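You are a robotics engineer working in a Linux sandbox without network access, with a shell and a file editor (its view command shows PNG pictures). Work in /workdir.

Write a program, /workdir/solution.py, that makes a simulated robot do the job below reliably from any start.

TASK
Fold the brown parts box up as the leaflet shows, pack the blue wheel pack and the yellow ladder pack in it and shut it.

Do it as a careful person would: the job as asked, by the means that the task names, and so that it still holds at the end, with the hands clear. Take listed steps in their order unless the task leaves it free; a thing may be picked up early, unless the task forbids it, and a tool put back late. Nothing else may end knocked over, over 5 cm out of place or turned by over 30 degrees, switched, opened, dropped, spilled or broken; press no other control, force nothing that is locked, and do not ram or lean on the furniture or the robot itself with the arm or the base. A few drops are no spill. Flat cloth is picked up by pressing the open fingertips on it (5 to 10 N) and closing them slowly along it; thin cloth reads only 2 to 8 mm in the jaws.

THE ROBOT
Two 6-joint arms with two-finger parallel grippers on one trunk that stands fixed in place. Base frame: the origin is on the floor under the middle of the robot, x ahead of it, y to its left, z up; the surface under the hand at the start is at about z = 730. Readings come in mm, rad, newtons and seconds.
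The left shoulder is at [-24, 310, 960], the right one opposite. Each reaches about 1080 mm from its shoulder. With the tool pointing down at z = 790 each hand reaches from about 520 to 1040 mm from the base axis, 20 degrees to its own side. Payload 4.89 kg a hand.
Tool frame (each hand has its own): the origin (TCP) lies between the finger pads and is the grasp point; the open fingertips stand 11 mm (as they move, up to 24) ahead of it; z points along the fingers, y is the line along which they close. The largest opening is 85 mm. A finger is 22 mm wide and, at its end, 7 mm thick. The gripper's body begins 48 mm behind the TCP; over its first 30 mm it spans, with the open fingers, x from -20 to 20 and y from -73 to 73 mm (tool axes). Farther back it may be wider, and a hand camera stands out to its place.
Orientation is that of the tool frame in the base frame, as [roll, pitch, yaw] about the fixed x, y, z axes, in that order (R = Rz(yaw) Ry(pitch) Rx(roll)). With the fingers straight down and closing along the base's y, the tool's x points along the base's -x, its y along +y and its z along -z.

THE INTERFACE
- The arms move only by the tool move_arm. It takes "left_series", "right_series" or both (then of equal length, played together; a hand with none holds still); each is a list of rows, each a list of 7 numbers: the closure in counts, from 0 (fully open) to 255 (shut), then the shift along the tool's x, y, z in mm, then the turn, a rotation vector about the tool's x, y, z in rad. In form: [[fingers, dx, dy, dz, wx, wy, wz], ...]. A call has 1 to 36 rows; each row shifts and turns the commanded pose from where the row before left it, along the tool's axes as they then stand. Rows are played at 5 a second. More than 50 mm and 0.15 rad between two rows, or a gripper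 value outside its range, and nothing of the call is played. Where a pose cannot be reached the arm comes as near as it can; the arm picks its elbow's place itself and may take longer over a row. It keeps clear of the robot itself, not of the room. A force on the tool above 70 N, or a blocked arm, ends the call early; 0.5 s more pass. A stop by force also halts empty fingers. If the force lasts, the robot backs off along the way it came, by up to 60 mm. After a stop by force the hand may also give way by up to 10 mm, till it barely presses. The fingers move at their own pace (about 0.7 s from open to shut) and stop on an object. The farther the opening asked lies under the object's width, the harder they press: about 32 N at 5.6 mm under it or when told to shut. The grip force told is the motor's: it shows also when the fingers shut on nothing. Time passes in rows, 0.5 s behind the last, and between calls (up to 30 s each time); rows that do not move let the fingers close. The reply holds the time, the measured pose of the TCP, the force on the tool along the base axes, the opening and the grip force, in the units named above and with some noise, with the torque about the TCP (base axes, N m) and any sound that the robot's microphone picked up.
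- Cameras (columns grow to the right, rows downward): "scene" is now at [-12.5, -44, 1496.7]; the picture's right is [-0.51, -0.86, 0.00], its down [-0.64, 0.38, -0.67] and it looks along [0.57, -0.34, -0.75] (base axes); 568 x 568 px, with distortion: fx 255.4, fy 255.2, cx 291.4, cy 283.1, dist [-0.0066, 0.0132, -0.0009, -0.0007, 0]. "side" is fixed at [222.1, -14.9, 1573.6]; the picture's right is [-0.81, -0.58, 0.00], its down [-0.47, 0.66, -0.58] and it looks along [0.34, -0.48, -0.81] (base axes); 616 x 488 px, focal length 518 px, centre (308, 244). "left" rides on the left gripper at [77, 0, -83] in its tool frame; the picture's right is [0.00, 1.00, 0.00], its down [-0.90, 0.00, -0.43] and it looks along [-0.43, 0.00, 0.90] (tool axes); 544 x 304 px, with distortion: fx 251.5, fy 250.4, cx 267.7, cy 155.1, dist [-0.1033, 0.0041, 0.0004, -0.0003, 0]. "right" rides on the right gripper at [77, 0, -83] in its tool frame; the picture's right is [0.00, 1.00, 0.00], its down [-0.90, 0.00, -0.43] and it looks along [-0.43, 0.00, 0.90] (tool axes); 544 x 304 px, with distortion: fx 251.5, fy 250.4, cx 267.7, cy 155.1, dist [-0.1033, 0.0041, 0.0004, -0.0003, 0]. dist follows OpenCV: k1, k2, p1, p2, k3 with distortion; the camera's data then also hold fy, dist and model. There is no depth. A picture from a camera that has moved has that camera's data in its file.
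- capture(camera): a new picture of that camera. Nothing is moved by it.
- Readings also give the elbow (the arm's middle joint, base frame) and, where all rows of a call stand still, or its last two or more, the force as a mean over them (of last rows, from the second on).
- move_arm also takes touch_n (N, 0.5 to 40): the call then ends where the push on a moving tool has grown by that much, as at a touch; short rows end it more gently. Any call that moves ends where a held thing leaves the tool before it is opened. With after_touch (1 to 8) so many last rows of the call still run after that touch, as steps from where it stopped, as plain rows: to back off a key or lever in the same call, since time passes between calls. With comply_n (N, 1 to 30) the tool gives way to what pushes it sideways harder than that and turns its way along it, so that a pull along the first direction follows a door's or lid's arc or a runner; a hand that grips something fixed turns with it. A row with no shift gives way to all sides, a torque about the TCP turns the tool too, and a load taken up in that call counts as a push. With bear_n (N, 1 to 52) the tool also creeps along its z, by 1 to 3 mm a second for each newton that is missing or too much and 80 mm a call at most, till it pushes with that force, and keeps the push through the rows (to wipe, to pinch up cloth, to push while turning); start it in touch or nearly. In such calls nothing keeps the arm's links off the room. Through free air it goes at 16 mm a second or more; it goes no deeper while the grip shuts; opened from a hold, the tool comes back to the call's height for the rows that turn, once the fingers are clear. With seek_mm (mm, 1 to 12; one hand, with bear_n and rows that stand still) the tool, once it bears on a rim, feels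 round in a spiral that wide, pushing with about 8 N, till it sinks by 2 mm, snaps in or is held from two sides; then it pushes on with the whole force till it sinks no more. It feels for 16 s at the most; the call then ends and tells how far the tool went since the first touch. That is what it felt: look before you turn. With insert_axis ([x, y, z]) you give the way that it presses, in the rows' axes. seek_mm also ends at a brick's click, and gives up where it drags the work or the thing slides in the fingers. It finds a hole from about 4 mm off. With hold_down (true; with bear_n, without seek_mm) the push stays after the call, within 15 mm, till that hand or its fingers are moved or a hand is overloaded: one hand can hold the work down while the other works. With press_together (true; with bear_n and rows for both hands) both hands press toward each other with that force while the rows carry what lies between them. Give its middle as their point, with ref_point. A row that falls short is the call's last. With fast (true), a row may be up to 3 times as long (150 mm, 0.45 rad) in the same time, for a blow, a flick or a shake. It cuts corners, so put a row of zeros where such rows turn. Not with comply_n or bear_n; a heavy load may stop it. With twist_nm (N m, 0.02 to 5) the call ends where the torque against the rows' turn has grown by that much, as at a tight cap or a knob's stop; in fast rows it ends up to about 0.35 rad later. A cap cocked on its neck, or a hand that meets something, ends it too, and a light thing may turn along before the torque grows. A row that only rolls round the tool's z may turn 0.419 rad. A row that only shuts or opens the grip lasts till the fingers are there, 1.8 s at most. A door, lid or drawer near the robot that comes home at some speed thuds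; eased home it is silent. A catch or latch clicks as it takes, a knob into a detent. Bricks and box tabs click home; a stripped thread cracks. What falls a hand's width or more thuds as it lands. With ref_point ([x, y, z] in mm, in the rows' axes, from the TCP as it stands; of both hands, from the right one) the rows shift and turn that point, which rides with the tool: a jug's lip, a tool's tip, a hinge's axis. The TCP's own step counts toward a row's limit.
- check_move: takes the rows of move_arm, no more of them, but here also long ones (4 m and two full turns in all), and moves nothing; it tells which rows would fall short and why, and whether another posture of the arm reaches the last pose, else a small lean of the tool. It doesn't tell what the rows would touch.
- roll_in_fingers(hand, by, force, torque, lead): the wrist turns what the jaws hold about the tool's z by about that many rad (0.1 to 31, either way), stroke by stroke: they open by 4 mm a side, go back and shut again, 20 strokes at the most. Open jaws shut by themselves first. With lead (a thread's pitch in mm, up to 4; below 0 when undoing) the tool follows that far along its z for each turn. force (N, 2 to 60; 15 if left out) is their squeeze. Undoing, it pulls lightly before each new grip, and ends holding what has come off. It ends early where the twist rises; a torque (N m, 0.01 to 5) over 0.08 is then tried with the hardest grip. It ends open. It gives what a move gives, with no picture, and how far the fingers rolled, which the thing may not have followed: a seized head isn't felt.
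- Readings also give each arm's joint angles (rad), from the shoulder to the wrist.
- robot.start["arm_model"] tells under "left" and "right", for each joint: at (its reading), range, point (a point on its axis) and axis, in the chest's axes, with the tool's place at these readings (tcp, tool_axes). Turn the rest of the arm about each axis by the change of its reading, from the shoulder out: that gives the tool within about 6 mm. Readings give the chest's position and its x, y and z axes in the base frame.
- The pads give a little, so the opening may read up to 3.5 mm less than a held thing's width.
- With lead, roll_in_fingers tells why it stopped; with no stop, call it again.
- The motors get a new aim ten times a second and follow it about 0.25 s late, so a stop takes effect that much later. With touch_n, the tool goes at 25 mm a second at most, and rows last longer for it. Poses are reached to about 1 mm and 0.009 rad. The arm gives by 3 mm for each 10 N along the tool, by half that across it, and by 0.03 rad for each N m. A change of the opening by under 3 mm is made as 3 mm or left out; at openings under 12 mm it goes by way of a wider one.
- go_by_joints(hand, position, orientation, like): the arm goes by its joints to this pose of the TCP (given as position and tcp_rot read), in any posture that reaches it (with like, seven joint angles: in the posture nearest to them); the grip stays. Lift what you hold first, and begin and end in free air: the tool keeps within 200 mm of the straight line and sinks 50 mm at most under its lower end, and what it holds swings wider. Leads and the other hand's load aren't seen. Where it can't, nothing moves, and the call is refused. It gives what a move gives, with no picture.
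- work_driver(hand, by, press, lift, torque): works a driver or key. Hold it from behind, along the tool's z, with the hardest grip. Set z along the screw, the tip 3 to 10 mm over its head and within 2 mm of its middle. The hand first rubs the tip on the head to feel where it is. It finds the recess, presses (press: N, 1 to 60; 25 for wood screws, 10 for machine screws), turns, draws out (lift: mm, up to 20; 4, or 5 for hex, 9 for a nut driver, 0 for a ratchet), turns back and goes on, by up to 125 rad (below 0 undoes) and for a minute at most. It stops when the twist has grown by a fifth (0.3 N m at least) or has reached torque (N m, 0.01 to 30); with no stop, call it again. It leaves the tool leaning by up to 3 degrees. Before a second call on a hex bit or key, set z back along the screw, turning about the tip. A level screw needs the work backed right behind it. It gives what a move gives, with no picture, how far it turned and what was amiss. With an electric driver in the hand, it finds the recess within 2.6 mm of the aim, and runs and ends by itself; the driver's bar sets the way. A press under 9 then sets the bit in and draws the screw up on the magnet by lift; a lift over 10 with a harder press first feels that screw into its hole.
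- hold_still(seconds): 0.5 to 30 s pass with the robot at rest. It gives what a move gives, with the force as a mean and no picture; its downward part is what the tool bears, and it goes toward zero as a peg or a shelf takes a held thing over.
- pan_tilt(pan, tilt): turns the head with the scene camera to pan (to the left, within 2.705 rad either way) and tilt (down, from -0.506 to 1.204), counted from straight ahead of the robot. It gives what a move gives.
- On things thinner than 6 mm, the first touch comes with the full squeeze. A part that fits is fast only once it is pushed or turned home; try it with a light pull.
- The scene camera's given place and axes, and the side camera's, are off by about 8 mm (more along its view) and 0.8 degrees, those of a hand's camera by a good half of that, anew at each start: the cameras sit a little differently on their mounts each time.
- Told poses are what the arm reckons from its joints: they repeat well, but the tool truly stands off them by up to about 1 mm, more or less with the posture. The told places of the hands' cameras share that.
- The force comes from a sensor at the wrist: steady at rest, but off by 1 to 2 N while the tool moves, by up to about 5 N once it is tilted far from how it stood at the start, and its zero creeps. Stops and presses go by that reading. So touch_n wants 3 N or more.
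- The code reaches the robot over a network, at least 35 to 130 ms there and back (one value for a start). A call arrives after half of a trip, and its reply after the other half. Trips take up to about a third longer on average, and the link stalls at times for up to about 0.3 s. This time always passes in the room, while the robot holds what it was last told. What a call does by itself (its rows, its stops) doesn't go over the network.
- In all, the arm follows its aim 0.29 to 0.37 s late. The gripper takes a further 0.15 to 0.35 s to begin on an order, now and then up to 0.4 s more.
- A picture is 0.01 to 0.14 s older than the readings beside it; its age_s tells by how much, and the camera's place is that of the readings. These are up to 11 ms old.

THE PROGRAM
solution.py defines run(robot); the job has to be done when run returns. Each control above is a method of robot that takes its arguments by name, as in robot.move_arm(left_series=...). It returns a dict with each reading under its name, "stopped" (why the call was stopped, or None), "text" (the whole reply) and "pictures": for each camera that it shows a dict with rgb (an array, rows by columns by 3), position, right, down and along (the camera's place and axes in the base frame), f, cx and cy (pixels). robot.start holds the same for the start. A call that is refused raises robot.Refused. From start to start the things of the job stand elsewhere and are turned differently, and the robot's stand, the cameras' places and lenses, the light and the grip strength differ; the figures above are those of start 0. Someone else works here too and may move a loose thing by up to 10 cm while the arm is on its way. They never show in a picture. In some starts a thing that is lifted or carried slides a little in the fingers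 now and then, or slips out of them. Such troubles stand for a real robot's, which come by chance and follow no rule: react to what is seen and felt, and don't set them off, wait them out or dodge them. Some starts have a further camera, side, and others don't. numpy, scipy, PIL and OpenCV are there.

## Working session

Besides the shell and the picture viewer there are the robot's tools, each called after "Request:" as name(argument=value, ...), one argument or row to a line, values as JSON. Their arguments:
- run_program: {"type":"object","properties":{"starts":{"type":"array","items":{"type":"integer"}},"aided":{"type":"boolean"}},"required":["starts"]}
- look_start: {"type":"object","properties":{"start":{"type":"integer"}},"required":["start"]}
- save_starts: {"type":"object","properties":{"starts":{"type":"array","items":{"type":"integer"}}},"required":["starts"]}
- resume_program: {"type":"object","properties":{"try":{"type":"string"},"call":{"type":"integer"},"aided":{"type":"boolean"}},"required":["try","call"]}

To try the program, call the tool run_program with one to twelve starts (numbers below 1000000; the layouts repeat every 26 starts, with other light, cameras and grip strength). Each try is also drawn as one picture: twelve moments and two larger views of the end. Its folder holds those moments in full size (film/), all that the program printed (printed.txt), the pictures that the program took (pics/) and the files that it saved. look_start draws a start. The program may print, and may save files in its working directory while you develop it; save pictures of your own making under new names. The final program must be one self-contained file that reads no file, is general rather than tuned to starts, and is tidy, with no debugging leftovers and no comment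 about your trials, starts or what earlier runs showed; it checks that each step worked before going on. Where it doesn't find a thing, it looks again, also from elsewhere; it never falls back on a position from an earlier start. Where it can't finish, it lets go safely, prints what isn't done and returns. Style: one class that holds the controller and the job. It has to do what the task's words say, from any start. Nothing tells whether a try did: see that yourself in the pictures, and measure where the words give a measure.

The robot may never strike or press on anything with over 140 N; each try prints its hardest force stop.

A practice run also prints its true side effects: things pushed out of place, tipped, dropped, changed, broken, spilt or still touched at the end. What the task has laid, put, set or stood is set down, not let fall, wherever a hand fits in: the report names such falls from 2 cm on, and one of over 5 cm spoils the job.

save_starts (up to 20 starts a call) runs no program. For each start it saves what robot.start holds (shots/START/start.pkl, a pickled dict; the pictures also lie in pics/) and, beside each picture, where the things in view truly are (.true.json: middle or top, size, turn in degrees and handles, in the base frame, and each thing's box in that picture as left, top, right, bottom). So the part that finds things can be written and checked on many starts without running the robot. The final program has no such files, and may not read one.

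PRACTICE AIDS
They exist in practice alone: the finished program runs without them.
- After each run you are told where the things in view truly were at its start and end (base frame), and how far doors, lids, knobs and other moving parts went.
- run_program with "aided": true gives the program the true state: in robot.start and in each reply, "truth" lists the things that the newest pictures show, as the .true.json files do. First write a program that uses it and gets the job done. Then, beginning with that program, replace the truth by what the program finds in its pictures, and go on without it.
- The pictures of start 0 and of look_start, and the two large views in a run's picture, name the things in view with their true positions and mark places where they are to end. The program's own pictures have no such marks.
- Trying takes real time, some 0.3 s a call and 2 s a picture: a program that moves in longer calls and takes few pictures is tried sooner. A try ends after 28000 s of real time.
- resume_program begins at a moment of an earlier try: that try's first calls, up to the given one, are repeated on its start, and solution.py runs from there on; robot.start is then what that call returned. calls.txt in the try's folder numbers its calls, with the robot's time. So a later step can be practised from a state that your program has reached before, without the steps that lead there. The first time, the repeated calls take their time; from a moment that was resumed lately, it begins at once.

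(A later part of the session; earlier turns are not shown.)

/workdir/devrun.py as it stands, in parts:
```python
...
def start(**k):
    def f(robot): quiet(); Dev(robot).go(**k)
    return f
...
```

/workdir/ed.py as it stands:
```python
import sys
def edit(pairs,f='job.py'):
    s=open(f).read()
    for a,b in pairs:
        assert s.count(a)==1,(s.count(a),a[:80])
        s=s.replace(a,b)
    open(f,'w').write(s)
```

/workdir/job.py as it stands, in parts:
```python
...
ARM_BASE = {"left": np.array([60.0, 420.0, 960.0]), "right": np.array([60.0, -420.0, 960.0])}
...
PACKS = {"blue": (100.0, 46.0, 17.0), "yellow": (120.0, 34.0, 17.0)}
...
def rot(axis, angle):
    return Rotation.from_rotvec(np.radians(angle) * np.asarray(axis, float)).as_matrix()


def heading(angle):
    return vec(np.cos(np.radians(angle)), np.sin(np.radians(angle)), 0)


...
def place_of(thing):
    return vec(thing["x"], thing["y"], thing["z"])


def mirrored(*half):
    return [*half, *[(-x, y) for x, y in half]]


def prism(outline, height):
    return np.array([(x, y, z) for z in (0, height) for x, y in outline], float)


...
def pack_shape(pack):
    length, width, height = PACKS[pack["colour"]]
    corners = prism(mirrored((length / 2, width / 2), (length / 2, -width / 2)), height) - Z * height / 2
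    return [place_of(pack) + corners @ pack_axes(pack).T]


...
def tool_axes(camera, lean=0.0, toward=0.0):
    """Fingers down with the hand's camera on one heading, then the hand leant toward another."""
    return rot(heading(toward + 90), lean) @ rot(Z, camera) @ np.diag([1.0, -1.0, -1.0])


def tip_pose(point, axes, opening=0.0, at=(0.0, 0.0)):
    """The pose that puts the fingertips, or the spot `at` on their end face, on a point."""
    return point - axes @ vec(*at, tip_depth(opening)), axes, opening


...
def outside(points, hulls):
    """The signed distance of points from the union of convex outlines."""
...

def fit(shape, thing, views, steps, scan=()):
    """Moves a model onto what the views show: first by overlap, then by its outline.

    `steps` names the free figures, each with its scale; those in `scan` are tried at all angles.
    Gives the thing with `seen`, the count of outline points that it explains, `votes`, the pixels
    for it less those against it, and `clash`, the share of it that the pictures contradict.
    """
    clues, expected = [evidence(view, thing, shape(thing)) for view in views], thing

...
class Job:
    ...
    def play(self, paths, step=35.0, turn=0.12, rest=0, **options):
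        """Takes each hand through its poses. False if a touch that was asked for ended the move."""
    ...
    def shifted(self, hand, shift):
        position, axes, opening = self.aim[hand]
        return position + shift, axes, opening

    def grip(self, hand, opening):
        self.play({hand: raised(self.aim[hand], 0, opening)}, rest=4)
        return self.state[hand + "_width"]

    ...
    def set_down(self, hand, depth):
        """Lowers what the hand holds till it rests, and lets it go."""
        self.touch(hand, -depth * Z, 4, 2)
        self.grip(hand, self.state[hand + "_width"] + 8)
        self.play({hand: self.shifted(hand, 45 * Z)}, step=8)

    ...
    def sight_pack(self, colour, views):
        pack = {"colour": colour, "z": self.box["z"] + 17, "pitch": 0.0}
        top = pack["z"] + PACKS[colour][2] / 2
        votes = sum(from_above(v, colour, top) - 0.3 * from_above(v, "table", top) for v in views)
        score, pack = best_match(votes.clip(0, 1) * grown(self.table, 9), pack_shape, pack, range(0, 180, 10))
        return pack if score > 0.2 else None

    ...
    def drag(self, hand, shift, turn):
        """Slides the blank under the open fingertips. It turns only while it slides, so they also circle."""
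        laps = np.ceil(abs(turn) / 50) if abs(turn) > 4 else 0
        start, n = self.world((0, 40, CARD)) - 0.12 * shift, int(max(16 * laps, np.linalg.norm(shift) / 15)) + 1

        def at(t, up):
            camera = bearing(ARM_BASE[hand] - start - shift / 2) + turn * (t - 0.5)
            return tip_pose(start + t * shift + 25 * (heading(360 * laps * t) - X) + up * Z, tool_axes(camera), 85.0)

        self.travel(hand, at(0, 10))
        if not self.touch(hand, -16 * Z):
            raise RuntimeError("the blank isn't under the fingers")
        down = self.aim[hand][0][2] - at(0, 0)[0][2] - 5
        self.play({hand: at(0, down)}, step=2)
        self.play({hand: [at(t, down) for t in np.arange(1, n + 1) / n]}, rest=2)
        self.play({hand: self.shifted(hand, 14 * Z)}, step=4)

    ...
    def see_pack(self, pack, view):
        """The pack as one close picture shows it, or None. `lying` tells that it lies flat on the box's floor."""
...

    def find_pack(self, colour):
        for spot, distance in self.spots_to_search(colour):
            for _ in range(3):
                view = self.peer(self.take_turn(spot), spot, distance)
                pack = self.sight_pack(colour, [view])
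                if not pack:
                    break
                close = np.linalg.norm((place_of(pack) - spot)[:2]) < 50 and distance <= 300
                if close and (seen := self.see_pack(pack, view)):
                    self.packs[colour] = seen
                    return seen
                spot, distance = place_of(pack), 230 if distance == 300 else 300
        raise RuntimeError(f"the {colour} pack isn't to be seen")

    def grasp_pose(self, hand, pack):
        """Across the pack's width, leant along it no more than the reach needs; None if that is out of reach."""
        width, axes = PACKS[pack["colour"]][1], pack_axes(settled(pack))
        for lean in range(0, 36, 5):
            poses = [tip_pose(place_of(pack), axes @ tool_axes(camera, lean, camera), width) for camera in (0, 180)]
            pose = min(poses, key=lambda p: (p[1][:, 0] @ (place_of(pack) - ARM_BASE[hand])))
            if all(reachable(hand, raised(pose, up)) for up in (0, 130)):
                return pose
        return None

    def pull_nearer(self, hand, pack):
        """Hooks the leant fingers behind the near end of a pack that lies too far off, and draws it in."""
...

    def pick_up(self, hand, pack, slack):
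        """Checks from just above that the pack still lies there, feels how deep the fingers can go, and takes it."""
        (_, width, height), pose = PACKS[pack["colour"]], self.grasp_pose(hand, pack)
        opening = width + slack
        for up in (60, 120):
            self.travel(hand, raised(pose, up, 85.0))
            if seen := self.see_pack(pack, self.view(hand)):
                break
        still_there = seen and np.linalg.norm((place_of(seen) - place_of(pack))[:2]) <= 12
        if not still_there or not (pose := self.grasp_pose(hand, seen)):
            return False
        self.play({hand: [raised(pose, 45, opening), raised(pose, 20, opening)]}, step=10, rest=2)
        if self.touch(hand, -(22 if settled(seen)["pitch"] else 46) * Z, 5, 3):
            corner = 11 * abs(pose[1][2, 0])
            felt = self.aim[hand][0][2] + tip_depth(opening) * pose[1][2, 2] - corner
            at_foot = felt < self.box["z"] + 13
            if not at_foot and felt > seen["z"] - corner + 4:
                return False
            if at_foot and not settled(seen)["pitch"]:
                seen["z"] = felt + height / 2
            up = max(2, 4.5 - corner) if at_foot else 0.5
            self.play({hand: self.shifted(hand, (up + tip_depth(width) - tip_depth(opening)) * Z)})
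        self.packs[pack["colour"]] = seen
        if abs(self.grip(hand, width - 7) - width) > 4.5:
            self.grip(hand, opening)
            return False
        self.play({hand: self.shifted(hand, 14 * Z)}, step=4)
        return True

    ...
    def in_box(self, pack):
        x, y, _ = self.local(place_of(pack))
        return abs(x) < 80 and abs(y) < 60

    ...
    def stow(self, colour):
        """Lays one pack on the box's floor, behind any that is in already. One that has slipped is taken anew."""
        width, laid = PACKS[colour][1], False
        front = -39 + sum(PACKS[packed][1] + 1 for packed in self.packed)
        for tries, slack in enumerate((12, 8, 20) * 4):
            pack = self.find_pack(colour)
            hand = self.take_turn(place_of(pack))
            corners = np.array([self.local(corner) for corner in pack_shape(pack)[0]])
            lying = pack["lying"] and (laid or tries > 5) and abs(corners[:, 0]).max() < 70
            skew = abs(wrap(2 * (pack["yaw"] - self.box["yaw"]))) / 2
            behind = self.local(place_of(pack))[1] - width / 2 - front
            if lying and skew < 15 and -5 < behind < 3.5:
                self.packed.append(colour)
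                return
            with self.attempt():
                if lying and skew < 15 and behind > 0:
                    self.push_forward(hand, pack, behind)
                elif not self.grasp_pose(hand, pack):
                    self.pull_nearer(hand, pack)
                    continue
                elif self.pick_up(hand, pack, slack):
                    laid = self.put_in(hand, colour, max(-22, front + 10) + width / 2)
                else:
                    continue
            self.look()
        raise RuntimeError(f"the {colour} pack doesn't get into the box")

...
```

Request:
run_program(
  starts=[108,109,110,111,112,113],
)

```text
start 108: the program ran to its end; ended at 882 s after 365 calls; force stops 0; side effects: none; picture: runs/068_start108/film.png
truly, at the start (base frame, mm): brown parts box middle [804.0, 103.0, 731.0], turned 137.0 degrees; blue wheel pack middle [1034.0, -78.0, 747.0], turned -149.0 degrees; brown parts box inside top [803.0, 102.0, 733.0], turned 137.0 degrees; yellow ladder pack middle [988.0, -1.0, 747.0], turned -149.0 degrees; brown parts box right front ear middle [788.0, 236.0, 731.0], turned to -0.0 degrees (shut 90.0, open 0.0); brown parts box right side middle [729.0, 174.0, 731.0], turned to 0.0 degrees (shut 90.0, open 0.0); brown parts box lid flap middle [644.0, -68.0, 731.0], turned to 0.0 degrees (shut 90.0, open 0.0); brown parts box left lid wing middle [760.0, -80.0, 731.0], turned to 0.0 degrees (shut 90.0, open 0.0); brown parts box right back ear middle [673.0, 114.0, 731.0], turned to 0.0 degrees (shut 90.0, open 0.0); brown parts box front wall middle [861.0, 164.0, 731.0], turned to -0.0 degrees (shut 90.0, open 0.0); brown parts box wall top middle [878.0, 182.0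, 731.0], turned to -0.0 degrees (shut 90.0, open 0.0); brown parts box inner wall middle [895.0, 200.0, 731.0], turned to 0.0 degrees (shut 90.0, open 0.0); brown parts box lid middle [694.0, -14.0, 731.0], turned to -0.0 degrees (shut 90.0, open 0.0); brown parts box back wall middle [748.0, 43.0, 731.0], turned to -0.0 degrees (shut 90.0, open 0.0); brown parts box right lid wing middle [625.0, 47.0, 731.0], turned to 0.0 degrees (shut 90.0, open 0.0); brown parts box left back ear middle [823.0, -27.0, 731.0], turned to 0.0 degrees (shut 90.0, open 0.0)
truly, at the end (base frame, mm): brown parts box middle [590.0, 156.0, 731.0], turned -79.0 degrees; blue wheel pack middle [610.0, 157.0, 741.0], turned -79.0 degrees; brown parts box inside top [592.0, 157.0, 733.0], turned -79.0 degrees; yellow ladder pack middle [565.0, 149.0, 741.0], turned -82.0 degrees; brown parts box right lid wing middle [610.0, 82.0, 757.0], turned to 89.4 degrees (shut 90.0, open 0.0); brown parts box left lid wing middle [580.0, 233.0, 757.0], turned to 90.4 degrees (shut 90.0, open 0.0); brown parts box right side middle [606.0, 76.0, 753.0], turned to 89.9 degrees (shut 90.0, open 0.0); brown parts box left side middle [575.0, 236.0, 753.0], turned to 89.7 degrees (shut 90.0, open 0.0); brown parts box right back ear middle [659.0, 112.0, 753.0], turned to 89.3 degrees (shut 90.0, open 0.0); brown parts box left back ear middle [637.0, 224.0, 753.0], turned to 89.3 degrees (shut 90.0, open 0.0); brown parts box lid middle [597.0, 158.0, 773.0], turned to 94.2 degrees (shut 90.0, open 0.0); brown parts box right front ear middle [544.0, 92.0, 753.0], turned to 89.5 degrees (shut 90.0, open 0.0); brown parts box left front ear middle [523.0, 198.0, 753.0], turned to 89.5 degrees (shut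 90.0, open 0.0); brown parts box wall top middle [533.0, 145.0, 775.0], turned to 81.5 degrees (shut 90.0, open 0.0); brown parts box back wall middle [652.0, 168.0, 753.0], turned to 87.1 degrees (shut 90.0, open 0.0); brown parts box lid flap middle [541.0, 147.0, 755.0], turned to 85.3 degrees (shut 90.0, open 0.0)
truly, parts that move: brown parts box right front ear turns from 90 (shut) to 0 (open) degrees: -0 at the start, -77.9 to 142.7 on the way, 89.5 at the end; brown parts box right side turns from 90 (shut) to 0 (open) degrees: 0 at the start, 0 to 160.7 on the way, 89.9 at the end; brown parts box lid flap turns from 90 (shut) to 0 (open) degrees: 0 at the start, 0 to 109.6 on the way, 85.3 at the end; brown parts box left lid wing turns from 90 (shut) to 0 (open) degrees: 0 at the start, 0 to 172 on the way, 90.4 at the end; brown parts box right back ear turns from 90 (shut) to 0 (open) degrees: 0 at the start, -77.9 to 158.6 on the way, 89.3 at the end; brown parts box front wall turns from 90 (shut) to 0 (open) degrees: -0 at the start, -0 to 91.7 on the way, 89.4 at the end; brown parts box wall top turns from 90 (shut) to 0 (open) degrees: -0 at the start, -0 to 97.2 on the way, 81.5 at the end; brown parts box inner wall turns from 90 (shut) to 0 (open) degrees: 0 at the start, 0 to 106.6 on the way, 97.5 at the end
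The box is folded, packed and shut.

start 109: the program ran to its end; ended at 838 s after 355 calls; force stops 0; side effects: none; picture: runs/068_start109/film.png
truly, at the start (base frame, mm): brown parts box middle [639.0, 112.0, 731.0], turned -9.0 degrees; blue wheel pack middle [900.0, -121.0, 747.0], turned -161.0 degrees; brown parts box inside top [640.0, 114.0, 733.0], turned -9.0 degrees; yellow ladder pack middle [871.0, -35.0, 747.0], turned -161.0 degrees; brown parts box lid middle [665.0, 272.0, 731.0], turned to -0.0 degrees (shut 90.0, open 0.0); brown parts box left lid wing middle [574.0, 289.0, 731.0], turned to 0.0 degrees (shut 90.0, open 0.0); brown parts box back wall middle [652.0, 195.0, 731.0], turned to -0.0 degrees (shut 90.0, open 0.0); brown parts box left back ear middle [551.0, 210.0, 731.0], turned to 0.0 degrees (shut 90.0, open 0.0); brown parts box lid flap middle [676.0, 344.0, 731.0], turned to 0.0 degrees (shut 90.0, open 0.0); brown parts box right lid wing middle [757.0, 260.0, 731.0], turned to 0.0 degrees (shut 90.0, open 0.0); brown parts box left side middle [537.0, 129.0, 731.0], turned to 0.0 degrees (shut 90.0, open 0.0); brown parts box right back ear middle [754.0, 178.0, 731.0], turned to 0.0 degrees (shut 90.0, open 0.0); brown parts box inner wall middle [618.0, -18.0, 731.0], turned to 0.0 degrees (shut 90.0, open 0.0); brown parts box wall top middle [622.0, 6.0, 731.0], turned to -0.0 degrees (shut 90.0, open 0.0); brown parts box right side middle [741.0, 96.0, 731.0], turned to 0.0 degrees (shut 90.0, open 0.0); brown parts box front wall middle [626.0, 30.0, 731.0], turned to -0.0 degrees (shut 90.0, open 0.0)
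truly, at the end (base frame, mm): brown parts box middle [577.0, 162.0, 731.0], turned -76.0 degrees; blue wheel pack middle [555.0, 152.0, 741.0], turned -75.0 degrees; brown parts box inside top [578.0, 162.0, 733.0], turned -76.0 degrees; yellow ladder pack middle [601.0, 167.0, 741.0], turned -76.0 degrees; brown parts box left lid wing middle [564.0, 238.0, 755.0], turned to 89.2 degrees (shut 90.0, open 0.0); brown parts box left side middle [557.0, 241.0, 753.0], turned to 90.2 degrees (shut 90.0, open 0.0); brown parts box right lid wing middle [600.0, 88.0, 755.0], turned to 89.4 degrees (shut 90.0, open 0.0); brown parts box right side middle [596.0, 82.0, 753.0], turned to 89.8 degrees (shut 90.0, open 0.0); brown parts box left back ear middle [620.0, 231.0, 753.0], turned to 89.4 degrees (shut 90.0, open 0.0); brown parts box right back ear middle [647.0, 120.0, 753.0], turned to 89.3 degrees (shut 90.0, open 0.0); brown parts box lid middle [584.0, 163.0, 771.0], turned to 96.1 degrees (shut 90.0, open 0.0); brown parts box left front ear middle [507.0, 201.0, 753.0], turned to 89.5 degrees (shut 90.0, open 0.0); brown parts box right front ear middle [533.0, 95.0, 753.0], turned to 89.5 degrees (shut 90.0, open 0.0); brown parts box wall top middle [520.0, 148.0, 775.0], turned to 81.2 degrees (shut 90.0, open 0.0); brown parts box back wall middle [638.0, 177.0, 753.0], turned to 87.3 degrees (shut 90.0, open 0.0); brown parts box inner wall middle [524.0, 149.0, 754.0], turned to 97.7 degrees (shut 90.0, open 0.0)
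truly, parts that move: brown parts box lid turns from 90 (shut) to 0 (open) degrees: -0 at the start, -0.2 to 96.1 on the way, 96.1 at the end; brown parts box left lid wing turns from 90 (shut) to 0 (open) degrees: 0 at the start, 0 to 170.9 on the way, 89.2 at the end; brown parts box back wall turns from 90 (shut) to 0 (open) degrees: -0 at the start, -0.9 to 91.5 on the way, 87.3 at the end; brown parts box left back ear turns from 90 (shut) to 0 (open) degrees: 0 at the start, -78.9 to 158.5 on the way, 89.4 at the end; brown parts box lid flap turns from 90 (shut) to 0 (open) degrees: 0 at the start, 0 to 109.8 on the way, 83.4 at the end; brown parts box right lid wing turns from 90 (shut) to 0 (open) degrees: 0 at the start, 0 to 172 on the way, 89.4 at the end; brown parts box left side turns from 90 (shut) to 0 (open) degrees: 0 at the start, 0 to 161.2 on the way, 90.2 at the end; brown parts box right back ear turns from 90 (shut) to 0 (open) degrees: 0 at the start, -76.8 to 165.3 on the way, 89.3 at the end
The box is folded, packed and shut.

start 110: the program ran to its end; ended at 857 s after 374 calls; force stops 0; side effects: none; picture: runs/068_start110/film.png
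truly, at the start (base frame, mm): brown parts box middle [805.0, 44.0, 731.0], turned -16.0 degrees; blue wheel pack middle [1056.0, -148.0, 747.0], turned -13.0 degrees; brown parts box inside top [806.0, 46.0, 733.0], turned -16.0 degrees; yellow ladder pack middle [1036.0, -236.0, 747.0], turned -13.0 degrees; brown parts box left side middle [706.0, 73.0, 731.0], turned to 0.0 degrees (shut 90.0, open 0.0); brown parts box left back ear middle [729.0, 152.0, 731.0], turned to 0.0 degrees (shut 90.0, open 0.0); brown parts box left front ear middle [683.0, -9.0, 731.0], turned to -0.0 degrees (shut 90.0, open 0.0); brown parts box left lid wing middle [761.0, 228.0, 731.0], turned to 0.0 degrees (shut 90.0, open 0.0); brown parts box back wall middle [828.0, 124.0, 731.0], turned to -0.0 degrees (shut 90.0, open 0.0); brown parts box front wall middle [782.0, -36.0, 731.0], turned to -0.0 degrees (shut 90.0, open 0.0); brown parts box inner wall middle [768.0, -83.0, 731.0], turned to 0.0 degrees (shut 90.0, open 0.0); brown parts box wall top middle [775.0, -59.0, 731.0], turned to -0.0 degrees (shut 90.0, open 0.0); brown parts box lid middle [850.0, 199.0, 731.0], turned to -0.0 degrees (shut 90.0, open 0.0)
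truly, at the end (base frame, mm): brown parts box middle [615.0, 132.0, 731.0], turned -85.0 degrees; blue wheel pack middle [634.0, 133.0, 741.0], turned 96.0 degrees; brown parts box inside top [616.0, 132.0, 733.0], turned -85.0 degrees; yellow ladder pack middle [589.0, 128.0, 741.0], turned 94.0 degrees; brown parts box left lid wing middle [613.0, 209.0, 755.0], turned to 90.2 degrees (shut 90.0, open 0.0); brown parts box right lid wing middle [627.0, 55.0, 755.0], turned to 89.0 degrees (shut 90.0, open 0.0); brown parts box left side middle [607.0, 213.0, 753.0], turned to 89.8 degrees (shut 90.0, open 0.0); brown parts box right side middle [622.0, 50.0, 753.0], turned to 89.9 degrees (shut 90.0, open 0.0); brown parts box left back ear middle [668.0, 194.0, 753.0], turned to 89.3 degrees (shut 90.0, open 0.0); brown parts box right back ear middle [678.0, 80.0, 753.0], turned to 89.3 degrees (shut 90.0, open 0.0); brown parts box lid middle [622.0, 132.0, 771.0], turned to 96.1 degrees (shut 90.0, open 0.0); brown parts box left front ear middle [552.0, 181.0, 753.0], turned to 89.5 degrees (shut 90.0, open 0.0); brown parts box right front ear middle [561.0, 72.0, 753.0], turned to 89.5 degrees (shut 90.0, open 0.0); brown parts box wall top middle [556.0, 126.0, 775.0], turned to 81.8 degrees (shut 90.0, open 0.0); brown parts box back wall middle [677.0, 137.0, 753.0], turned to 87.3 degrees (shut 90.0, open 0.0); brown parts box inner wall middle [560.0, 127.0, 754.0], turned to 97.2 degrees (shut 90.0, open 0.0)
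truly, parts that move: brown parts box left side turns from 90 (shut) to 0 (open) degrees: 0 at the start, 0 to 161 on the way, 89.8 at the end; brown parts box left back ear turns from 90 (shut) to 0 (open) degrees: 0 at the start, -78.9 to 157.2 on the way, 89.3 at the end; brown parts box left front ear turns from 90 (shut) to 0 (open) degrees: -0 at the start, -78.9 to 143.1 on the way, 89.5 at the end; brown parts box left lid wing turns from 90 (shut) to 0 (open) degrees: 0 at the start, 0 to 172 on the way, 90.2 at the end; brown parts box back wall turns from 90 (shut) to 0 (open) degrees: -0 at the start, -1 to 90.8 on the way, 87.3 at the end; brown parts box front wall turns from 90 (shut) to 0 (open) degrees: -0 at the start, -0 to 90.6 on the way, 89.4 at the end; brown parts box inner wall turns from 90 (shut) to 0 (open) degrees: 0 at the start, 0 to 110.2 on the way, 97.2 at the end; brown parts box wall top turns from 90 (shut) to 0 (open) degrees: -0 at the start, -0 to 97.8 on the way, 81.8 at the end
The box is folded, packed and shut.

start 111: the program ran to its end; ended at 871 s after 383 calls; force stops 1, the hardest at 70 N; side effects: none; picture: runs/068_start111/film.png
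truly, at the start (base frame, mm): brown parts box middle [479.0, -319.0, 731.0], turned -38.0 degrees; blue wheel pack middle [497.0, -554.0, 747.0], turned 0.0 degrees; brown parts box inside top [480.0, -318.0, 733.0], turned -38.0 degrees; yellow ladder pack middle [498.0, -644.0, 747.0], turned 0.0 degrees; brown parts box right front ear middle [507.0, -450.0, 731.0], turned to -0.0 degrees (shut 90.0, open 0.0); brown parts box inner wall middle [396.0, -423.0, 731.0], turned to 0.0 degrees (shut 90.0, open 0.0); brown parts box wall top middle [412.0, -404.0, 731.0], turned to -0.0 degrees (shut 90.0, open 0.0); brown parts box front wall middle [427.0, -384.0, 731.0], turned to -0.0 degrees (shut 90.0, open 0.0); spares project board middle [497.0, -599.0, 734.0], turned 0.0 degrees; brown parts box right side middle [560.0, -383.0, 731.0], turned to 0.0 degrees (shut 90.0, open 0.0); brown parts box left lid wing middle [508.0, -133.0, 731.0], turned to 0.0 degrees (shut 90.0, open 0.0); brown parts box left back ear middle [449.0, -190.0, 731.0], turned to 0.0 degrees (shut 90.0, open 0.0); brown parts box left front ear middle [345.0, -322.0, 731.0], turned to -0.0 degrees (shut 90.0, open 0.0); brown parts box lid flap middle [625.0, -135.0, 731.0], turned to 0.0 degrees (shut 90.0, open 0.0); brown parts box lid middle [579.0, -192.0, 731.0], turned to -0.0 degrees (shut 90.0, open 0.0); brown parts box right back ear middle [611.0, -318.0, 731.0], turned to 0.0 degrees (shut 90.0, open 0.0)
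truly, at the end (base frame, mm): brown parts box middle [520.0, -50.0, 731.0], turned -89.0 degrees; blue wheel pack middle [471.0, -598.0, 747.0], turned 11.0 degrees; brown parts box inside top [521.0, -50.0, 733.0], turned -89.0 degrees; yellow ladder pack middle [498.0, -645.0, 747.0], turned 0.0 degrees; spares project board middle [498.0, -600.0, 734.0], turned 0.0 degrees
truly, parts that move: brown parts box right front ear turns from 90 (shut) to 0 (open) degrees: -0 at the start, -78.8 to 144.6 on the way, 89.5 at the end; brown parts box inner wall turns from 90 (shut) to 0 (open) degrees: 0 at the start, 0 to 107.6 on the way, 97.4 at the end; brown parts box wall top turns from 90 (shut) to 0 (open) degrees: -0 at the start, -0 to 96.6 on the way, 81.6 at the end; brown parts box front wall turns from 90 (shut) to 0 (open) degrees: -0 at the start, -0 to 91.7 on the way, 89.4 at the end; brown parts box right side turns from 90 (shut) to 0 (open) degrees: 0 at the start, 0 to 161.1 on the way, 90 at the end; brown parts box left lid wing turns from 90 (shut) to 0 (open) degrees: 0 at the start, 0 to 172 on the way, 91.8 at the end; brown parts box left back ear turns from 90 (shut) to 0 (open) degrees: 0 at the start, -77.5 to 161.6 on the way, 84.7 at the end; brown parts box left front ear turns from 90 (shut) to 0 (open) degrees: -0 at the start, -77.5 to 145.9 on the way, 89.5 at the end
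Interrupted: stopped in row 11 (right hand): the force on the tool passed its limit at 70 N (the readings are from after the stop); the commanded pose is now the measured one
Stopped, as the blue pack doesn't get into the box. Not done: pack both packs, shut the lid

start 112: the program ran to its end; ended at 932 s after 390 calls; force stops 0; side effects: none; picture: runs/068_start112/film.png
truly, at the start (base frame, mm): brown parts box middle [722.0, 68.0, 731.0], turned -164.0 degrees; blue wheel pack middle [965.0, -39.0, 747.0], turned 80.0 degrees; brown parts box inside top [723.0, 66.0, 733.0], turned -164.0 degrees; yellow ladder pack middle [1054.0, -54.0, 747.0], turned 80.0 degrees; brown parts box right lid wing middle [678.0, -115.0, 731.0], turned to 0.0 degrees (shut 90.0, open 0.0); brown parts box lid flap middle [786.0, -158.0, 731.0], turned to 0.0 degrees (shut 90.0, open 0.0); brown parts box right front ear middle [600.0, 122.0, 731.0], turned to -0.0 degrees (shut 90.0, open 0.0); brown parts box inner wall middle [686.0, 195.0, 731.0], turned to 0.0 degrees (shut 90.0, open 0.0); brown parts box lid middle [766.0, -88.0, 731.0], turned to -0.0 degrees (shut 90.0, open 0.0); brown parts box right back ear middle [646.0, -40.0, 731.0], turned to 0.0 degrees (shut 90.0, open 0.0); brown parts box wall top middle [693.0, 172.0, 731.0], turned to -0.0 degrees (shut 90.0, open 0.0); brown parts box front wall middle [700.0, 148.0, 731.0], turned to -0.0 degrees (shut 90.0, open 0.0); brown parts box back wall middle [745.0, -13.0, 731.0], turned to -0.0 degrees (shut 90.0, open 0.0); brown parts box right side middle [623.0, 40.0, 731.0], turned to 0.0 degrees (shut 90.0, open 0.0); brown parts box left lid wing middle [856.0, -65.0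, 731.0], turned to 0.0 degrees (shut 90.0, open 0.0); brown parts box left front ear middle [798.0, 178.0, 731.0], turned to -0.0 degrees (shut 90.0, open 0.0)
truly, at the end (base frame, mm): brown parts box middle [574.0, 176.0, 731.0], turned -76.0 degrees; blue wheel pack middle [554.0, 168.0, 741.0], turned 103.0 degrees; brown parts box inside top [576.0, 176.0, 733.0], turned -76.0 degrees; yellow ladder pack middle [597.0, 183.0, 741.0], turned 100.0 degrees; brown parts box right lid wing middle [597.0, 103.0, 756.0], turned to 90.4 degrees (shut 90.0, open 0.0); brown parts box left lid wing middle [561.0, 252.0, 756.0], turned to 91.2 degrees (shut 90.0, open 0.0); brown parts box right side middle [594.0, 97.0, 753.0], turned to 90.3 degrees (shut 90.0, open 0.0); brown parts box left side middle [555.0, 255.0, 753.0], turned to 89.6 degrees (shut 90.0, open 0.0); brown parts box right back ear middle [645.0, 135.0, 753.0], turned to 89.4 degrees (shut 90.0, open 0.0); brown parts box left back ear middle [617.0, 246.0, 753.0], turned to 89.4 degrees (shut 90.0, open 0.0); brown parts box lid middle [581.0, 178.0, 772.0], turned to 95.3 degrees (shut 90.0, open 0.0); brown parts box left front ear middle [504.0, 215.0, 753.0], turned to 89.5 degrees (shut 90.0, open 0.0); brown parts box right front ear middle [530.0, 109.0, 753.0], turned to 89.6 degrees (shut 90.0, open 0.0); brown parts box wall top middle [517.0, 162.0, 775.0], turned to 81.1 degrees (shut 90.0, open 0.0); brown parts box back wall middle [635.0, 191.0, 753.0], turned to 87.2 degrees (shut 90.0, open 0.0); brown parts box inner wall middle [521.0, 163.0, 754.0], turned to 97.9 degrees (shut 90.0, open 0.0)
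truly, parts that move: brown parts box right lid wing turns from 90 (shut) to 0 (open) degrees: 0 at the start, 0 to 172 on the way, 90.4 at the end; brown parts box lid flap turns from 90 (shut) to 0 (open) degrees: 0 at the start, 0 to 109.6 on the way, 84.2 at the end; brown parts box right front ear turns from 90 (shut) to 0 (open) degrees: -0 at the start, -78.4 to 143.5 on the way, 89.6 at the end; brown parts box inner wall turns from 90 (shut) to 0 (open) degrees: 0 at the start, 0 to 107.2 on the way, 97.9 at the end; brown parts box lid turns from 90 (shut) to 0 (open) degrees: -0 at the start, -0.2 to 95.3 on the way, 95.3 at the end; brown parts box right back ear turns from 90 (shut) to 0 (open) degrees: 0 at the start, -78.3 to 157 on the way, 89.4 at the end; brown parts box wall top turns from 90 (shut) to 0 (open) degrees: -0 at the start, -0 to 96.9 on the way, 81.1 at the end; brown parts box front wall turns from 90 (shut) to 0 (open) degrees: -0 at the start, -0 to 91.4 on the way, 89.4 at the end
The box is folded, packed and shut.

start 113: the program ran to its end; ended at 834 s after 359 calls; force stops 0; side effects: none; picture: runs/068_start113/film.png
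truly, at the start (base frame, mm): brown parts box middle [703.0, 110.0, 731.0], turned -96.0 degrees; blue wheel pack middle [961.0, -131.0, 747.0], turned -23.0 degrees; brown parts box inside top [705.0, 110.0, 733.0], turned -96.0 degrees; yellow ladder pack middle [927.0, -214.0, 747.0], turned -23.0 degrees; brown parts box left front ear middle [629.0, 222.0, 731.0], turned to -0.0 degrees (shut 90.0, open 0.0); brown parts box left side middle [714.0, 213.0, 731.0], turned to 0.0 degrees (shut 90.0, open 0.0); brown parts box front wall middle [620.0, 119.0, 731.0], turned to -0.0 degrees (shut 90.0, open 0.0); brown parts box wall top middle [596.0, 122.0, 731.0], turned to -0.0 degrees (shut 90.0, open 0.0); brown parts box left back ear middle [796.0, 204.0, 731.0], turned to 0.0 degrees (shut 90.0, open 0.0); brown parts box inner wall middle [571.0, 124.0, 731.0], turned to 0.0 degrees (shut 90.0, open 0.0); brown parts box back wall middle [786.0, 102.0, 731.0], turned to -0.0 degrees (shut 90.0, open 0.0); brown parts box right front ear middle [608.0, 17.0, 731.0], turned to -0.0 degrees (shut 90.0, open 0.0); brown parts box left lid wing middle [876.0, 186.0, 731.0], turned to 0.0 degrees (shut 90.0, open 0.0); brown parts box right side middle [693.0, 8.0, 731.0], turned to 0.0 degrees (shut 90.0, open 0.0); brown parts box lid middle [864.0, 94.0, 731.0], turned to -0.0 degrees (shut 90.0, open 0.0); brown parts box right back ear middle [775.0, 0.0, 731.0], turned to 0.0 degrees (shut 90.0, open 0.0)
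truly, at the end (base frame, mm): brown parts box middle [615.0, 133.0, 731.0], turned -85.0 degrees; blue wheel pack middle [634.0, 135.0, 741.0], turned 95.0 degrees; brown parts box inside top [616.0, 133.0, 733.0], turned -85.0 degrees; yellow ladder pack middle [592.0, 130.0, 741.0], turned 94.0 degrees; brown parts box right lid wing middle [627.0, 57.0, 755.0], turned to 89.9 degrees (shut 90.0, open 0.0); brown parts box left lid wing middle [613.0, 210.0, 755.0], turned to 90.4 degrees (shut 90.0, open 0.0); brown parts box right side middle [622.0, 52.0, 753.0], turned to 90.0 degrees (shut 90.0, open 0.0); brown parts box left side middle [607.0, 214.0, 753.0], turned to 89.8 degrees (shut 90.0, open 0.0); brown parts box right back ear middle [678.0, 82.0, 753.0], turned to 89.4 degrees (shut 90.0, open 0.0); brown parts box left back ear middle [668.0, 195.0, 753.0], turned to 89.4 degrees (shut 90.0, open 0.0); brown parts box lid middle [622.0, 134.0, 771.0], turned to 96.0 degrees (shut 90.0, open 0.0); brown parts box left front ear middle [551.0, 182.0, 753.0], turned to 89.5 degrees (shut 90.0, open 0.0); brown parts box right front ear middle [561.0, 74.0, 753.0], turned to 89.5 degrees (shut 90.0, open 0.0); brown parts box wall top middle [556.0, 128.0, 775.0], turned to 87.7 degrees (shut 90.0, open 0.0); brown parts box back wall middle [677.0, 139.0, 753.0], turned to 87.3 degrees (shut 90.0, open 0.0); brown parts box inner wall middle [560.0, 128.0, 754.0], turned to 91.4 degrees (shut 90.0, open 0.0)
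truly, parts that move: brown parts box left front ear turns from 90 (shut) to 0 (open) degrees: -0 at the start, -78.9 to 145.9 on the way, 89.5 at the end; brown parts box left side turns from 90 (shut) to 0 (open) degrees: 0 at the start, 0 to 161 on the way, 89.8 at the end; brown parts box front wall turns from 90 (shut) to 0 (open) degrees: -0 at the start, -0 to 91.4 on the way, 89.3 at the end; brown parts box wall top turns from 90 (shut) to 0 (open) degrees: -0 at the start, -0 to 96.9 on the way, 87.7 at the end; brown parts box left back ear turns from 90 (shut) to 0 (open) degrees: 0 at the start, -78.8 to 157 on the way, 89.4 at the end; brown parts box inner wall turns from 90 (shut) to 0 (open) degrees: 0 at the start, 0 to 107.1 on the way, 91.4 at the end; brown parts box back wall turns from 90 (shut) to 0 (open) degrees: -0 at the start, -0.9 to 90.6 on the way, 87.3 at the end; brown parts box right front ear turns from 90 (shut) to 0 (open) degrees: -0 at the start, -78.2 to 149.2 on the way, 89.5 at the end
The box is folded, packed and shut.
```

```bash
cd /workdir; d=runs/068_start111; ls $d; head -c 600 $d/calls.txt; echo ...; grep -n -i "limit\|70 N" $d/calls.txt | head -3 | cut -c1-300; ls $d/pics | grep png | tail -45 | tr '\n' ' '
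```

```text
calls.txt
film
film.png
pics
printed.txt
solution.py
1 3.8 s move_arm
2 6.0 s move_arm
3 6.1 s capture
4 6.3 s capture
5 6.4 s capture
6 6.6 s capture
7 8.9 s move_arm
8 11.3 s move_arm
9 13.9 s move_arm
10 16.3 s move_arm
11 17.7 s move_arm
12 21.9 s move_arm
13 23.4 s move_arm
14 26.0 s move_arm
15 26.1 s capture
16 28.6 s move_arm
17 31.1 s move_arm
18 33.8 s move_arm
19 35.1 s move_arm
20 37.7 s move_arm
21 39.3 s move_arm
22 41.8 s move_arm
23 41.9 s capture
24 45.0 s move_arm
25 47.5 s move_arm
26 50.0 s move_arm
27 51.4 s move_arm
28 59.5 s move_arm
29 62.3 s move_arm
30 63.8 s move_arm
31 66.8 s move_arm
32 66.9 s capture
33 69.4 s move_...
106_right.png 127_left.png 128_right.png 144_left.png 145_right.png 160_left.png 161_right.png 172_left.png 173_right.png 205_left.png 206_right.png 226_left.png 227_right.png 242_left.png 243_right.png 257_left.png 268_left.png 277_left.png 295_right.png 307_left.png 308_right.png 312_right.png 316_right.png 322_right.png 327_right.png 333_right.png 337_right.png 343_right.png 348_right.png 354_right.png 358_right.png 364_right.png 368_right.png 375_right.png 379_right.png 385_right.png 389_right.png 395_right.png 400_right.png 406_right.png 410_right.png 416_right.png 420_right.png 427_right.png 431_right.png 
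```

```bash
cd /workdir && python - <<'E'
import cv2,numpy as np
d='runs/068_start111/pics/'
ims=[]
for n in(312,316,322,327,343,431):
    im=cv2.imread(f'{d}{n}_right.png'); cv2.putText(im,str(n),(5,20),0,.7,(0,0,255),2); ims.append(im)
cv2.imwrite('m.png',np.vstack([np.hstack(ims[i:i+2]) for i in(0,2,4)]))
E
awk '$4=="capture"{printf "%s ",$1}' runs/068_start111/calls.txt; echo; sed -n 24,60p runs/068_start111/calls.txt | awk '{printf "%s:%s%s ",$1,$2,($4=="capture"?"c":"")}'; grep -n "70 N" -B3 -A3 runs/058_start44/log.txt | cut -c1-200; cat runs/059_start44/printed.txt runs/060_start44/printed.txt | cut -c1-200 | head -40
```

```text
3 4 5 6 15 23 32 40 46 48 50 52 58 60 62 64 81 82 99 100 113 114 127 128 138 139 167 168 186 187 200 201 214 224 233 249 260 261 265 269 275 279 285 289 295 299 305 309 315 319 325 329 335 339 345 349 355 359 365 369 375 379 
24:45.0 25:47.5 26:50.0 27:51.4 28:59.5 29:62.3 30:63.8 31:66.8 32:66.9c 33:69.4 34:72.0 35:74.5 36:75.8 37:80.4 38:81.7 39:84.2 40:84.3c 41:87.6 42:91.8 43:94.2 44:96.8 45:100.6 46:100.7c 47:104.4 48:104.5c 49:108.2 50:108.3c 51:110.8 52:110.9c 53:115.2 54:118.8 55:121.2 56:123.5 57:127.1 58:127.2c 59:130.9 60:131.0c 4-15 t22 blank l 652 162 26 err(-3.5,5.5,0.5,-0.4) seen 311 clash 0.000
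5-  ! 23 t52 drag:688 lay_out:704 stopped in row 4 (left hand): the held thing left the tool; the commanded pose is now the  
6-25 t57 blank l 577 185 -75 err(-7.4,0.4,0.5,0.3) seen 413 clash 0.001
7:  ! 30 t69 drag:687 lay_out:704 stopped in row 15 (left hand): the force on the tool passed its limit at 70 N (the reading 
8:STOPPED stopped in row 15 (left hand): the force on the tool passed its limit at 70 N (the readings are from after the stop); the commanded pose is now the measured one
9-BW=0 LID=-0 LBE=1 LW=1 RBE=1 RW=1 FL=0 LS=1 RS=1 FW=0 LFE=0 WT=0 RFE=-0 IW=0
8 t58 blank l 577 185 -75 err(-7.4,0.3,0.5,0.2) seen 424 clash 0.000
[13.1 -7.3  0. ] -3.1134260552122157
9 8 [613.7 194.6 798.6] [0.1, -0.7, 0.3] [0.11, 0.02, 0.03] 85.2 0.0 
10 9 [614.  194.5 754. ] [0.4, -0.7, 0.3] [0.1, 0.07, 0.0] 85.2 0.0 
11 11 [614.1 194.6 744.1] [0.8, -0.1, 0.8] [0.03, 0.14, 0.03] 85.2 0.2 stopped in row 9 (left hand): the force on the tool changed 
12 3 [613.9 194.7 743.5] [-2.5, 0.7, 12.1] [0.17, 0.08, 0.06] 85.6 0.0 
13 2 [610.9 208.5 743.1] [3.2, -3.5, 8.9] [-0.05, 0.14, 0.07] 86.0 1.2 
14 2 [596.9 217.1 743.2] [3.9, -1.2, 8.0] [0.21, 0.07, 0.04] 86.0 1.1 
15 2 [582.  211.7 743.6] [3.8, 2.8, 9.9] [0.19, 0.01, -0.02] 85.6 0.4 
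16 2 [572.8 196.1 743.7] [1.4, 3.8, 7.9] [0.2, -0.02, 0.03] 85.6 0.3 
17 2 [577.3 176.8 743.5] [-0.6, 3.7, 9.4] [0.1, 0.01, 0.21] 85.6 0.5 
18 2 [593.  164.6 742.8] [-2.8, 2.7, 9.7] [0.09, 0.09, 0.06] 86.4 2.0 
19 2 [612.5 164.3 742.6] [-4.5, -0.3, 10.6] [-0.09, 0.11, -0.03] 86.8 2.1 
  ! 20 t76 stopped in row 2 (left hand): the held thing left the tool; the commanded pose is now the  
20 2 [626.8 175.6 743.3] [0.1, -0.8, 2.8] [0.08, 0.04, 0.01] 86.0 0.2 stopped in row 2 (left hand): the held thing left the tool; 
21 1 [630.  184.9 742.9] [-2.2, -5.3, 12.3] [-0.16, 0.18, 0.02] 86.4 2.1 
22 4 [630.2 187.2 752.4] [0.3, -0.2, -0.1] [0.04, 0.05, -0.01] 85.2 0.0 
t: 68.9
left_position: [597.5, 166.0, 743.3]
left_tcp_rot: [3.138, -0.004, 2.732]
left_force: [-0.5, -0.1, 3.4]
left_moment: [0.07, 0.03, 0.02]
left_width: 86.0
left_grasp_force: 0.5
left_joint angles: [0.216, 0.63, 0.0, 1.885, 2.512, 1.574, -0.194]
left_elbow: [302.9, 359.9, 1302.9]
right_position: [480.2, -480.0, 1010.4]
right_tcp_rot: [3.14, 0.001, 3.002]
right_force: [-0.4, 0.0, 0.3]
right_moment: [-0.03, -0.08, 0.02]
right_width: 85.2
right_grasp_force: 0.0
right_joint angles: [-0.464, -0.162, 0.0, 2.063, 1.902, 1.569, -0.325]
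right_elbow: [2.0, -382.8, 1378.9]
left joints allow a turn about the tool's z of: [2.793, -3.142]
chest position: [-0.1, 0.2, 960.0]
chest axes: [[1.0, 0.0, 0.0001], [0.0, 1.0, 0.0], [-0.0001, 0.0, 1.0]]
head pan, tilt: [0.258, 0.852]
stops so far: 1, the hardest at 70 N
stopped in row 15 (left hand): the force on the tool passed its limit at 70 N (the readings are from after the stop); the commanded pose is now the measured one
```

View /workdir/m.png

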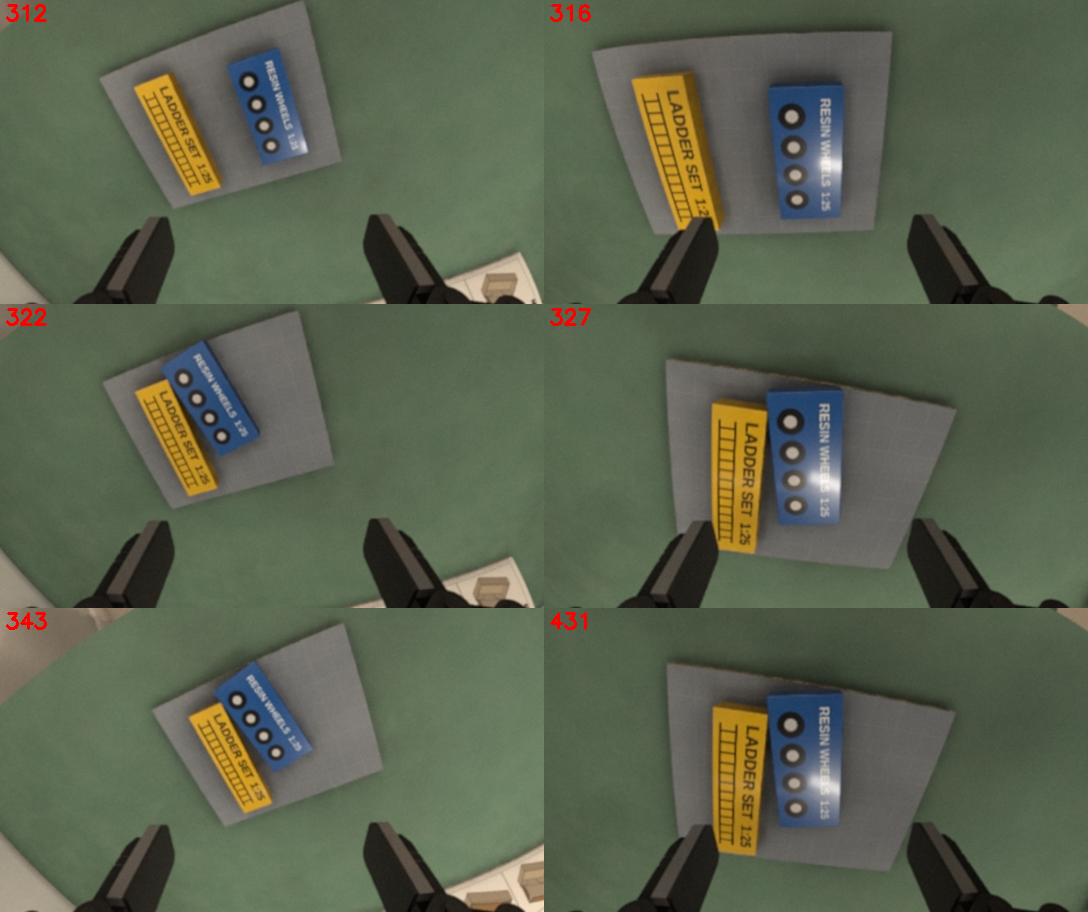

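```bash
cd /workdir && python - <<'E'
from ed import edit
edit([
('''def fit(shape, thing''','''def finger_room(pack, other, along=0.0):
    """How far the other pack is from fingers that come down round this one, at a spot along it."""
    half = PACKS[pack["colour"]][1] / 2
    spots = prism(mirrored(*itertools.product((half + 1, half + 7, half + 13), along + np.linspace(-11, 11, 5))), 0)
    spots = place_of(pack) + spots @ rot(Z, pack["yaw"] - 90).T
    return outside(spots[:, :2], [cv2.convexHull(pack_shape(other)[0][:, :2].astype(np.float32))[:, 0]]).min()


def fit(shape, thing'''),
('''for t in np.arange(1, n + 1) / n]}, rest=2)
''','''for t in np.arange(1, n + 1) / n]}, rest=2, touch_n=25)
'''),
('''    def find_pack(self, colour):
''','''    def find_pack(self, colour):
        """The pack, and the picture that shows it."""
'''),
('''                    self.packs[colour] = seen
                    return seen
''','''                    self.packs[colour] = seen
                    return seen, view
'''),
('''    def grasp_pose(self, hand, pack):
''','''    def grasp_pose(self, hand, pack, along=0.0):
'''),
('''        for lean in range(0, 36, 5):
            poses = [tip_pose(place_of(pack), axes @ tool_axes(camera, lean, camera), width) for camera in (0, 180)]
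            pose = min(poses, key=lambda p: (p[1][:, 0] @ (place_of(pack) - ARM_BASE[hand])))
''','''        spot = place_of(pack) + along * axes[:, 0]
        for lean in range(0, 36, 5):
            poses = [tip_pose(spot, axes @ tool_axes(camera, lean, camera), width) for camera in (0, 180)]
            pose = min(poses, key=lambda p: (p[1][:, 0] @ (spot - ARM_BASE[hand])))
'''),
('''    def pick_up(self, hand, pack, slack):
''','''    def pack_in_the_way(self, hand, pack, view):
        """The other pack, if it leaves no room to grip this one or to hook it."""
        colour, = set(PACKS) - {pack["colour"]}
        other = not self.packed and not self.in_box(pack) and self.sight_pack(colour, [view])
        other = other and self.see_pack(other, view)
        return other if other and finger_room(pack, other) < (3 if self.grasp_pose(hand, pack) else 25) else None

    def part_packs(self, hand, pack, other):
        """Grips one of two packs where it stands free of the other, and moves it off. Else draws both nearer."""
        grips = [(a, b, along) for a, b in ((pack, other), (other, pack)) for along in range(-62, 63, 2)
                 if abs(along) <= PACKS[a["colour"]][0] / 2 + 2
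                 and finger_room(a, b, along) > 1 and self.grasp_pose(hand, a, along)]
        if not grips:
            self.pull_nearer(hand, max(pack, other, key=lambda p: np.linalg.norm(place_of(p) - ARM_BASE[hand])))
            return
        a, b, along = max(grips, key=lambda grip: min(finger_room(*grip), 7) - abs(grip[2]) / 20)
        across = heading(pack["yaw"] + 90)
        if self.pick_up(hand, a, 12, along):
            self.play({hand: self.shifted(hand, 26 * across * np.sign(across @ (place_of(a) - place_of(b))))}, step=5)
            self.set_down(hand, 24)

    def pick_up(self, hand, pack, slack, along=0.0):
'''),
("self.grasp_pose(hand, pack)\n        opening","self.grasp_pose(hand, pack, along)\n        opening"),
("(pose := self.grasp_pose(hand, seen))","(pose := self.grasp_pose(hand, seen, along))"),
('''            pack = self.find_pack(colour)
''','''            pack, view = self.find_pack(colour)
'''),
('''                elif not self.grasp_pose(hand, pack):
''','''                elif other := self.pack_in_the_way(hand, pack, view):
                    self.part_packs(hand, pack, other)
                    continue
                elif not self.grasp_pose(hand, pack):
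'''),
])
E
cat > t_room.py <<'E'
from job import *
A={'colour':'blue','x':0,'y':0,'z':747,'yaw':30,'pitch':0}
for d,s in((90,0),(40,0),(40,30),(-40,-30)):
    p=d*heading(120)+s*heading(30); B={**A,'colour':'yellow','x':p[0],'y':p[1]}
    print(d,s,[round(finger_room(A,B,a)) for a in(-52,-40,0,40,52)],[round(finger_room(B,A,a)) for a in(-62,-40,0,40,62)])
E
python t_room.py; awk 'length>120 {print NR}' job.py; cat > solution.py <<'E'
import sys; sys.path.insert(0,'/workdir')
from devrun import *
run=start()
E
```

```text
90 0 [37, 37, 37, 37, 37] [37, 37, 37, 37, 37]
40 0 [-13, -13, -13, -13, -13] [1, -13, -13, -13, 1]
40 30 [11, -1, -13, -13, -13] [-13, -13, -13, 9, 31]
-40 -30 [-13, -13, -13, -1, 11] [31, 9, -13, -13, -13]
```

```bash
cd /workdir && python - <<'E'
from ed import edit
edit([("range(-62, 63, 2)","range(-64, 65, 2)"),('[0] / 2 + 2\n','[0] / 2 + 4\n')])
E
```

```text
(no output)
```

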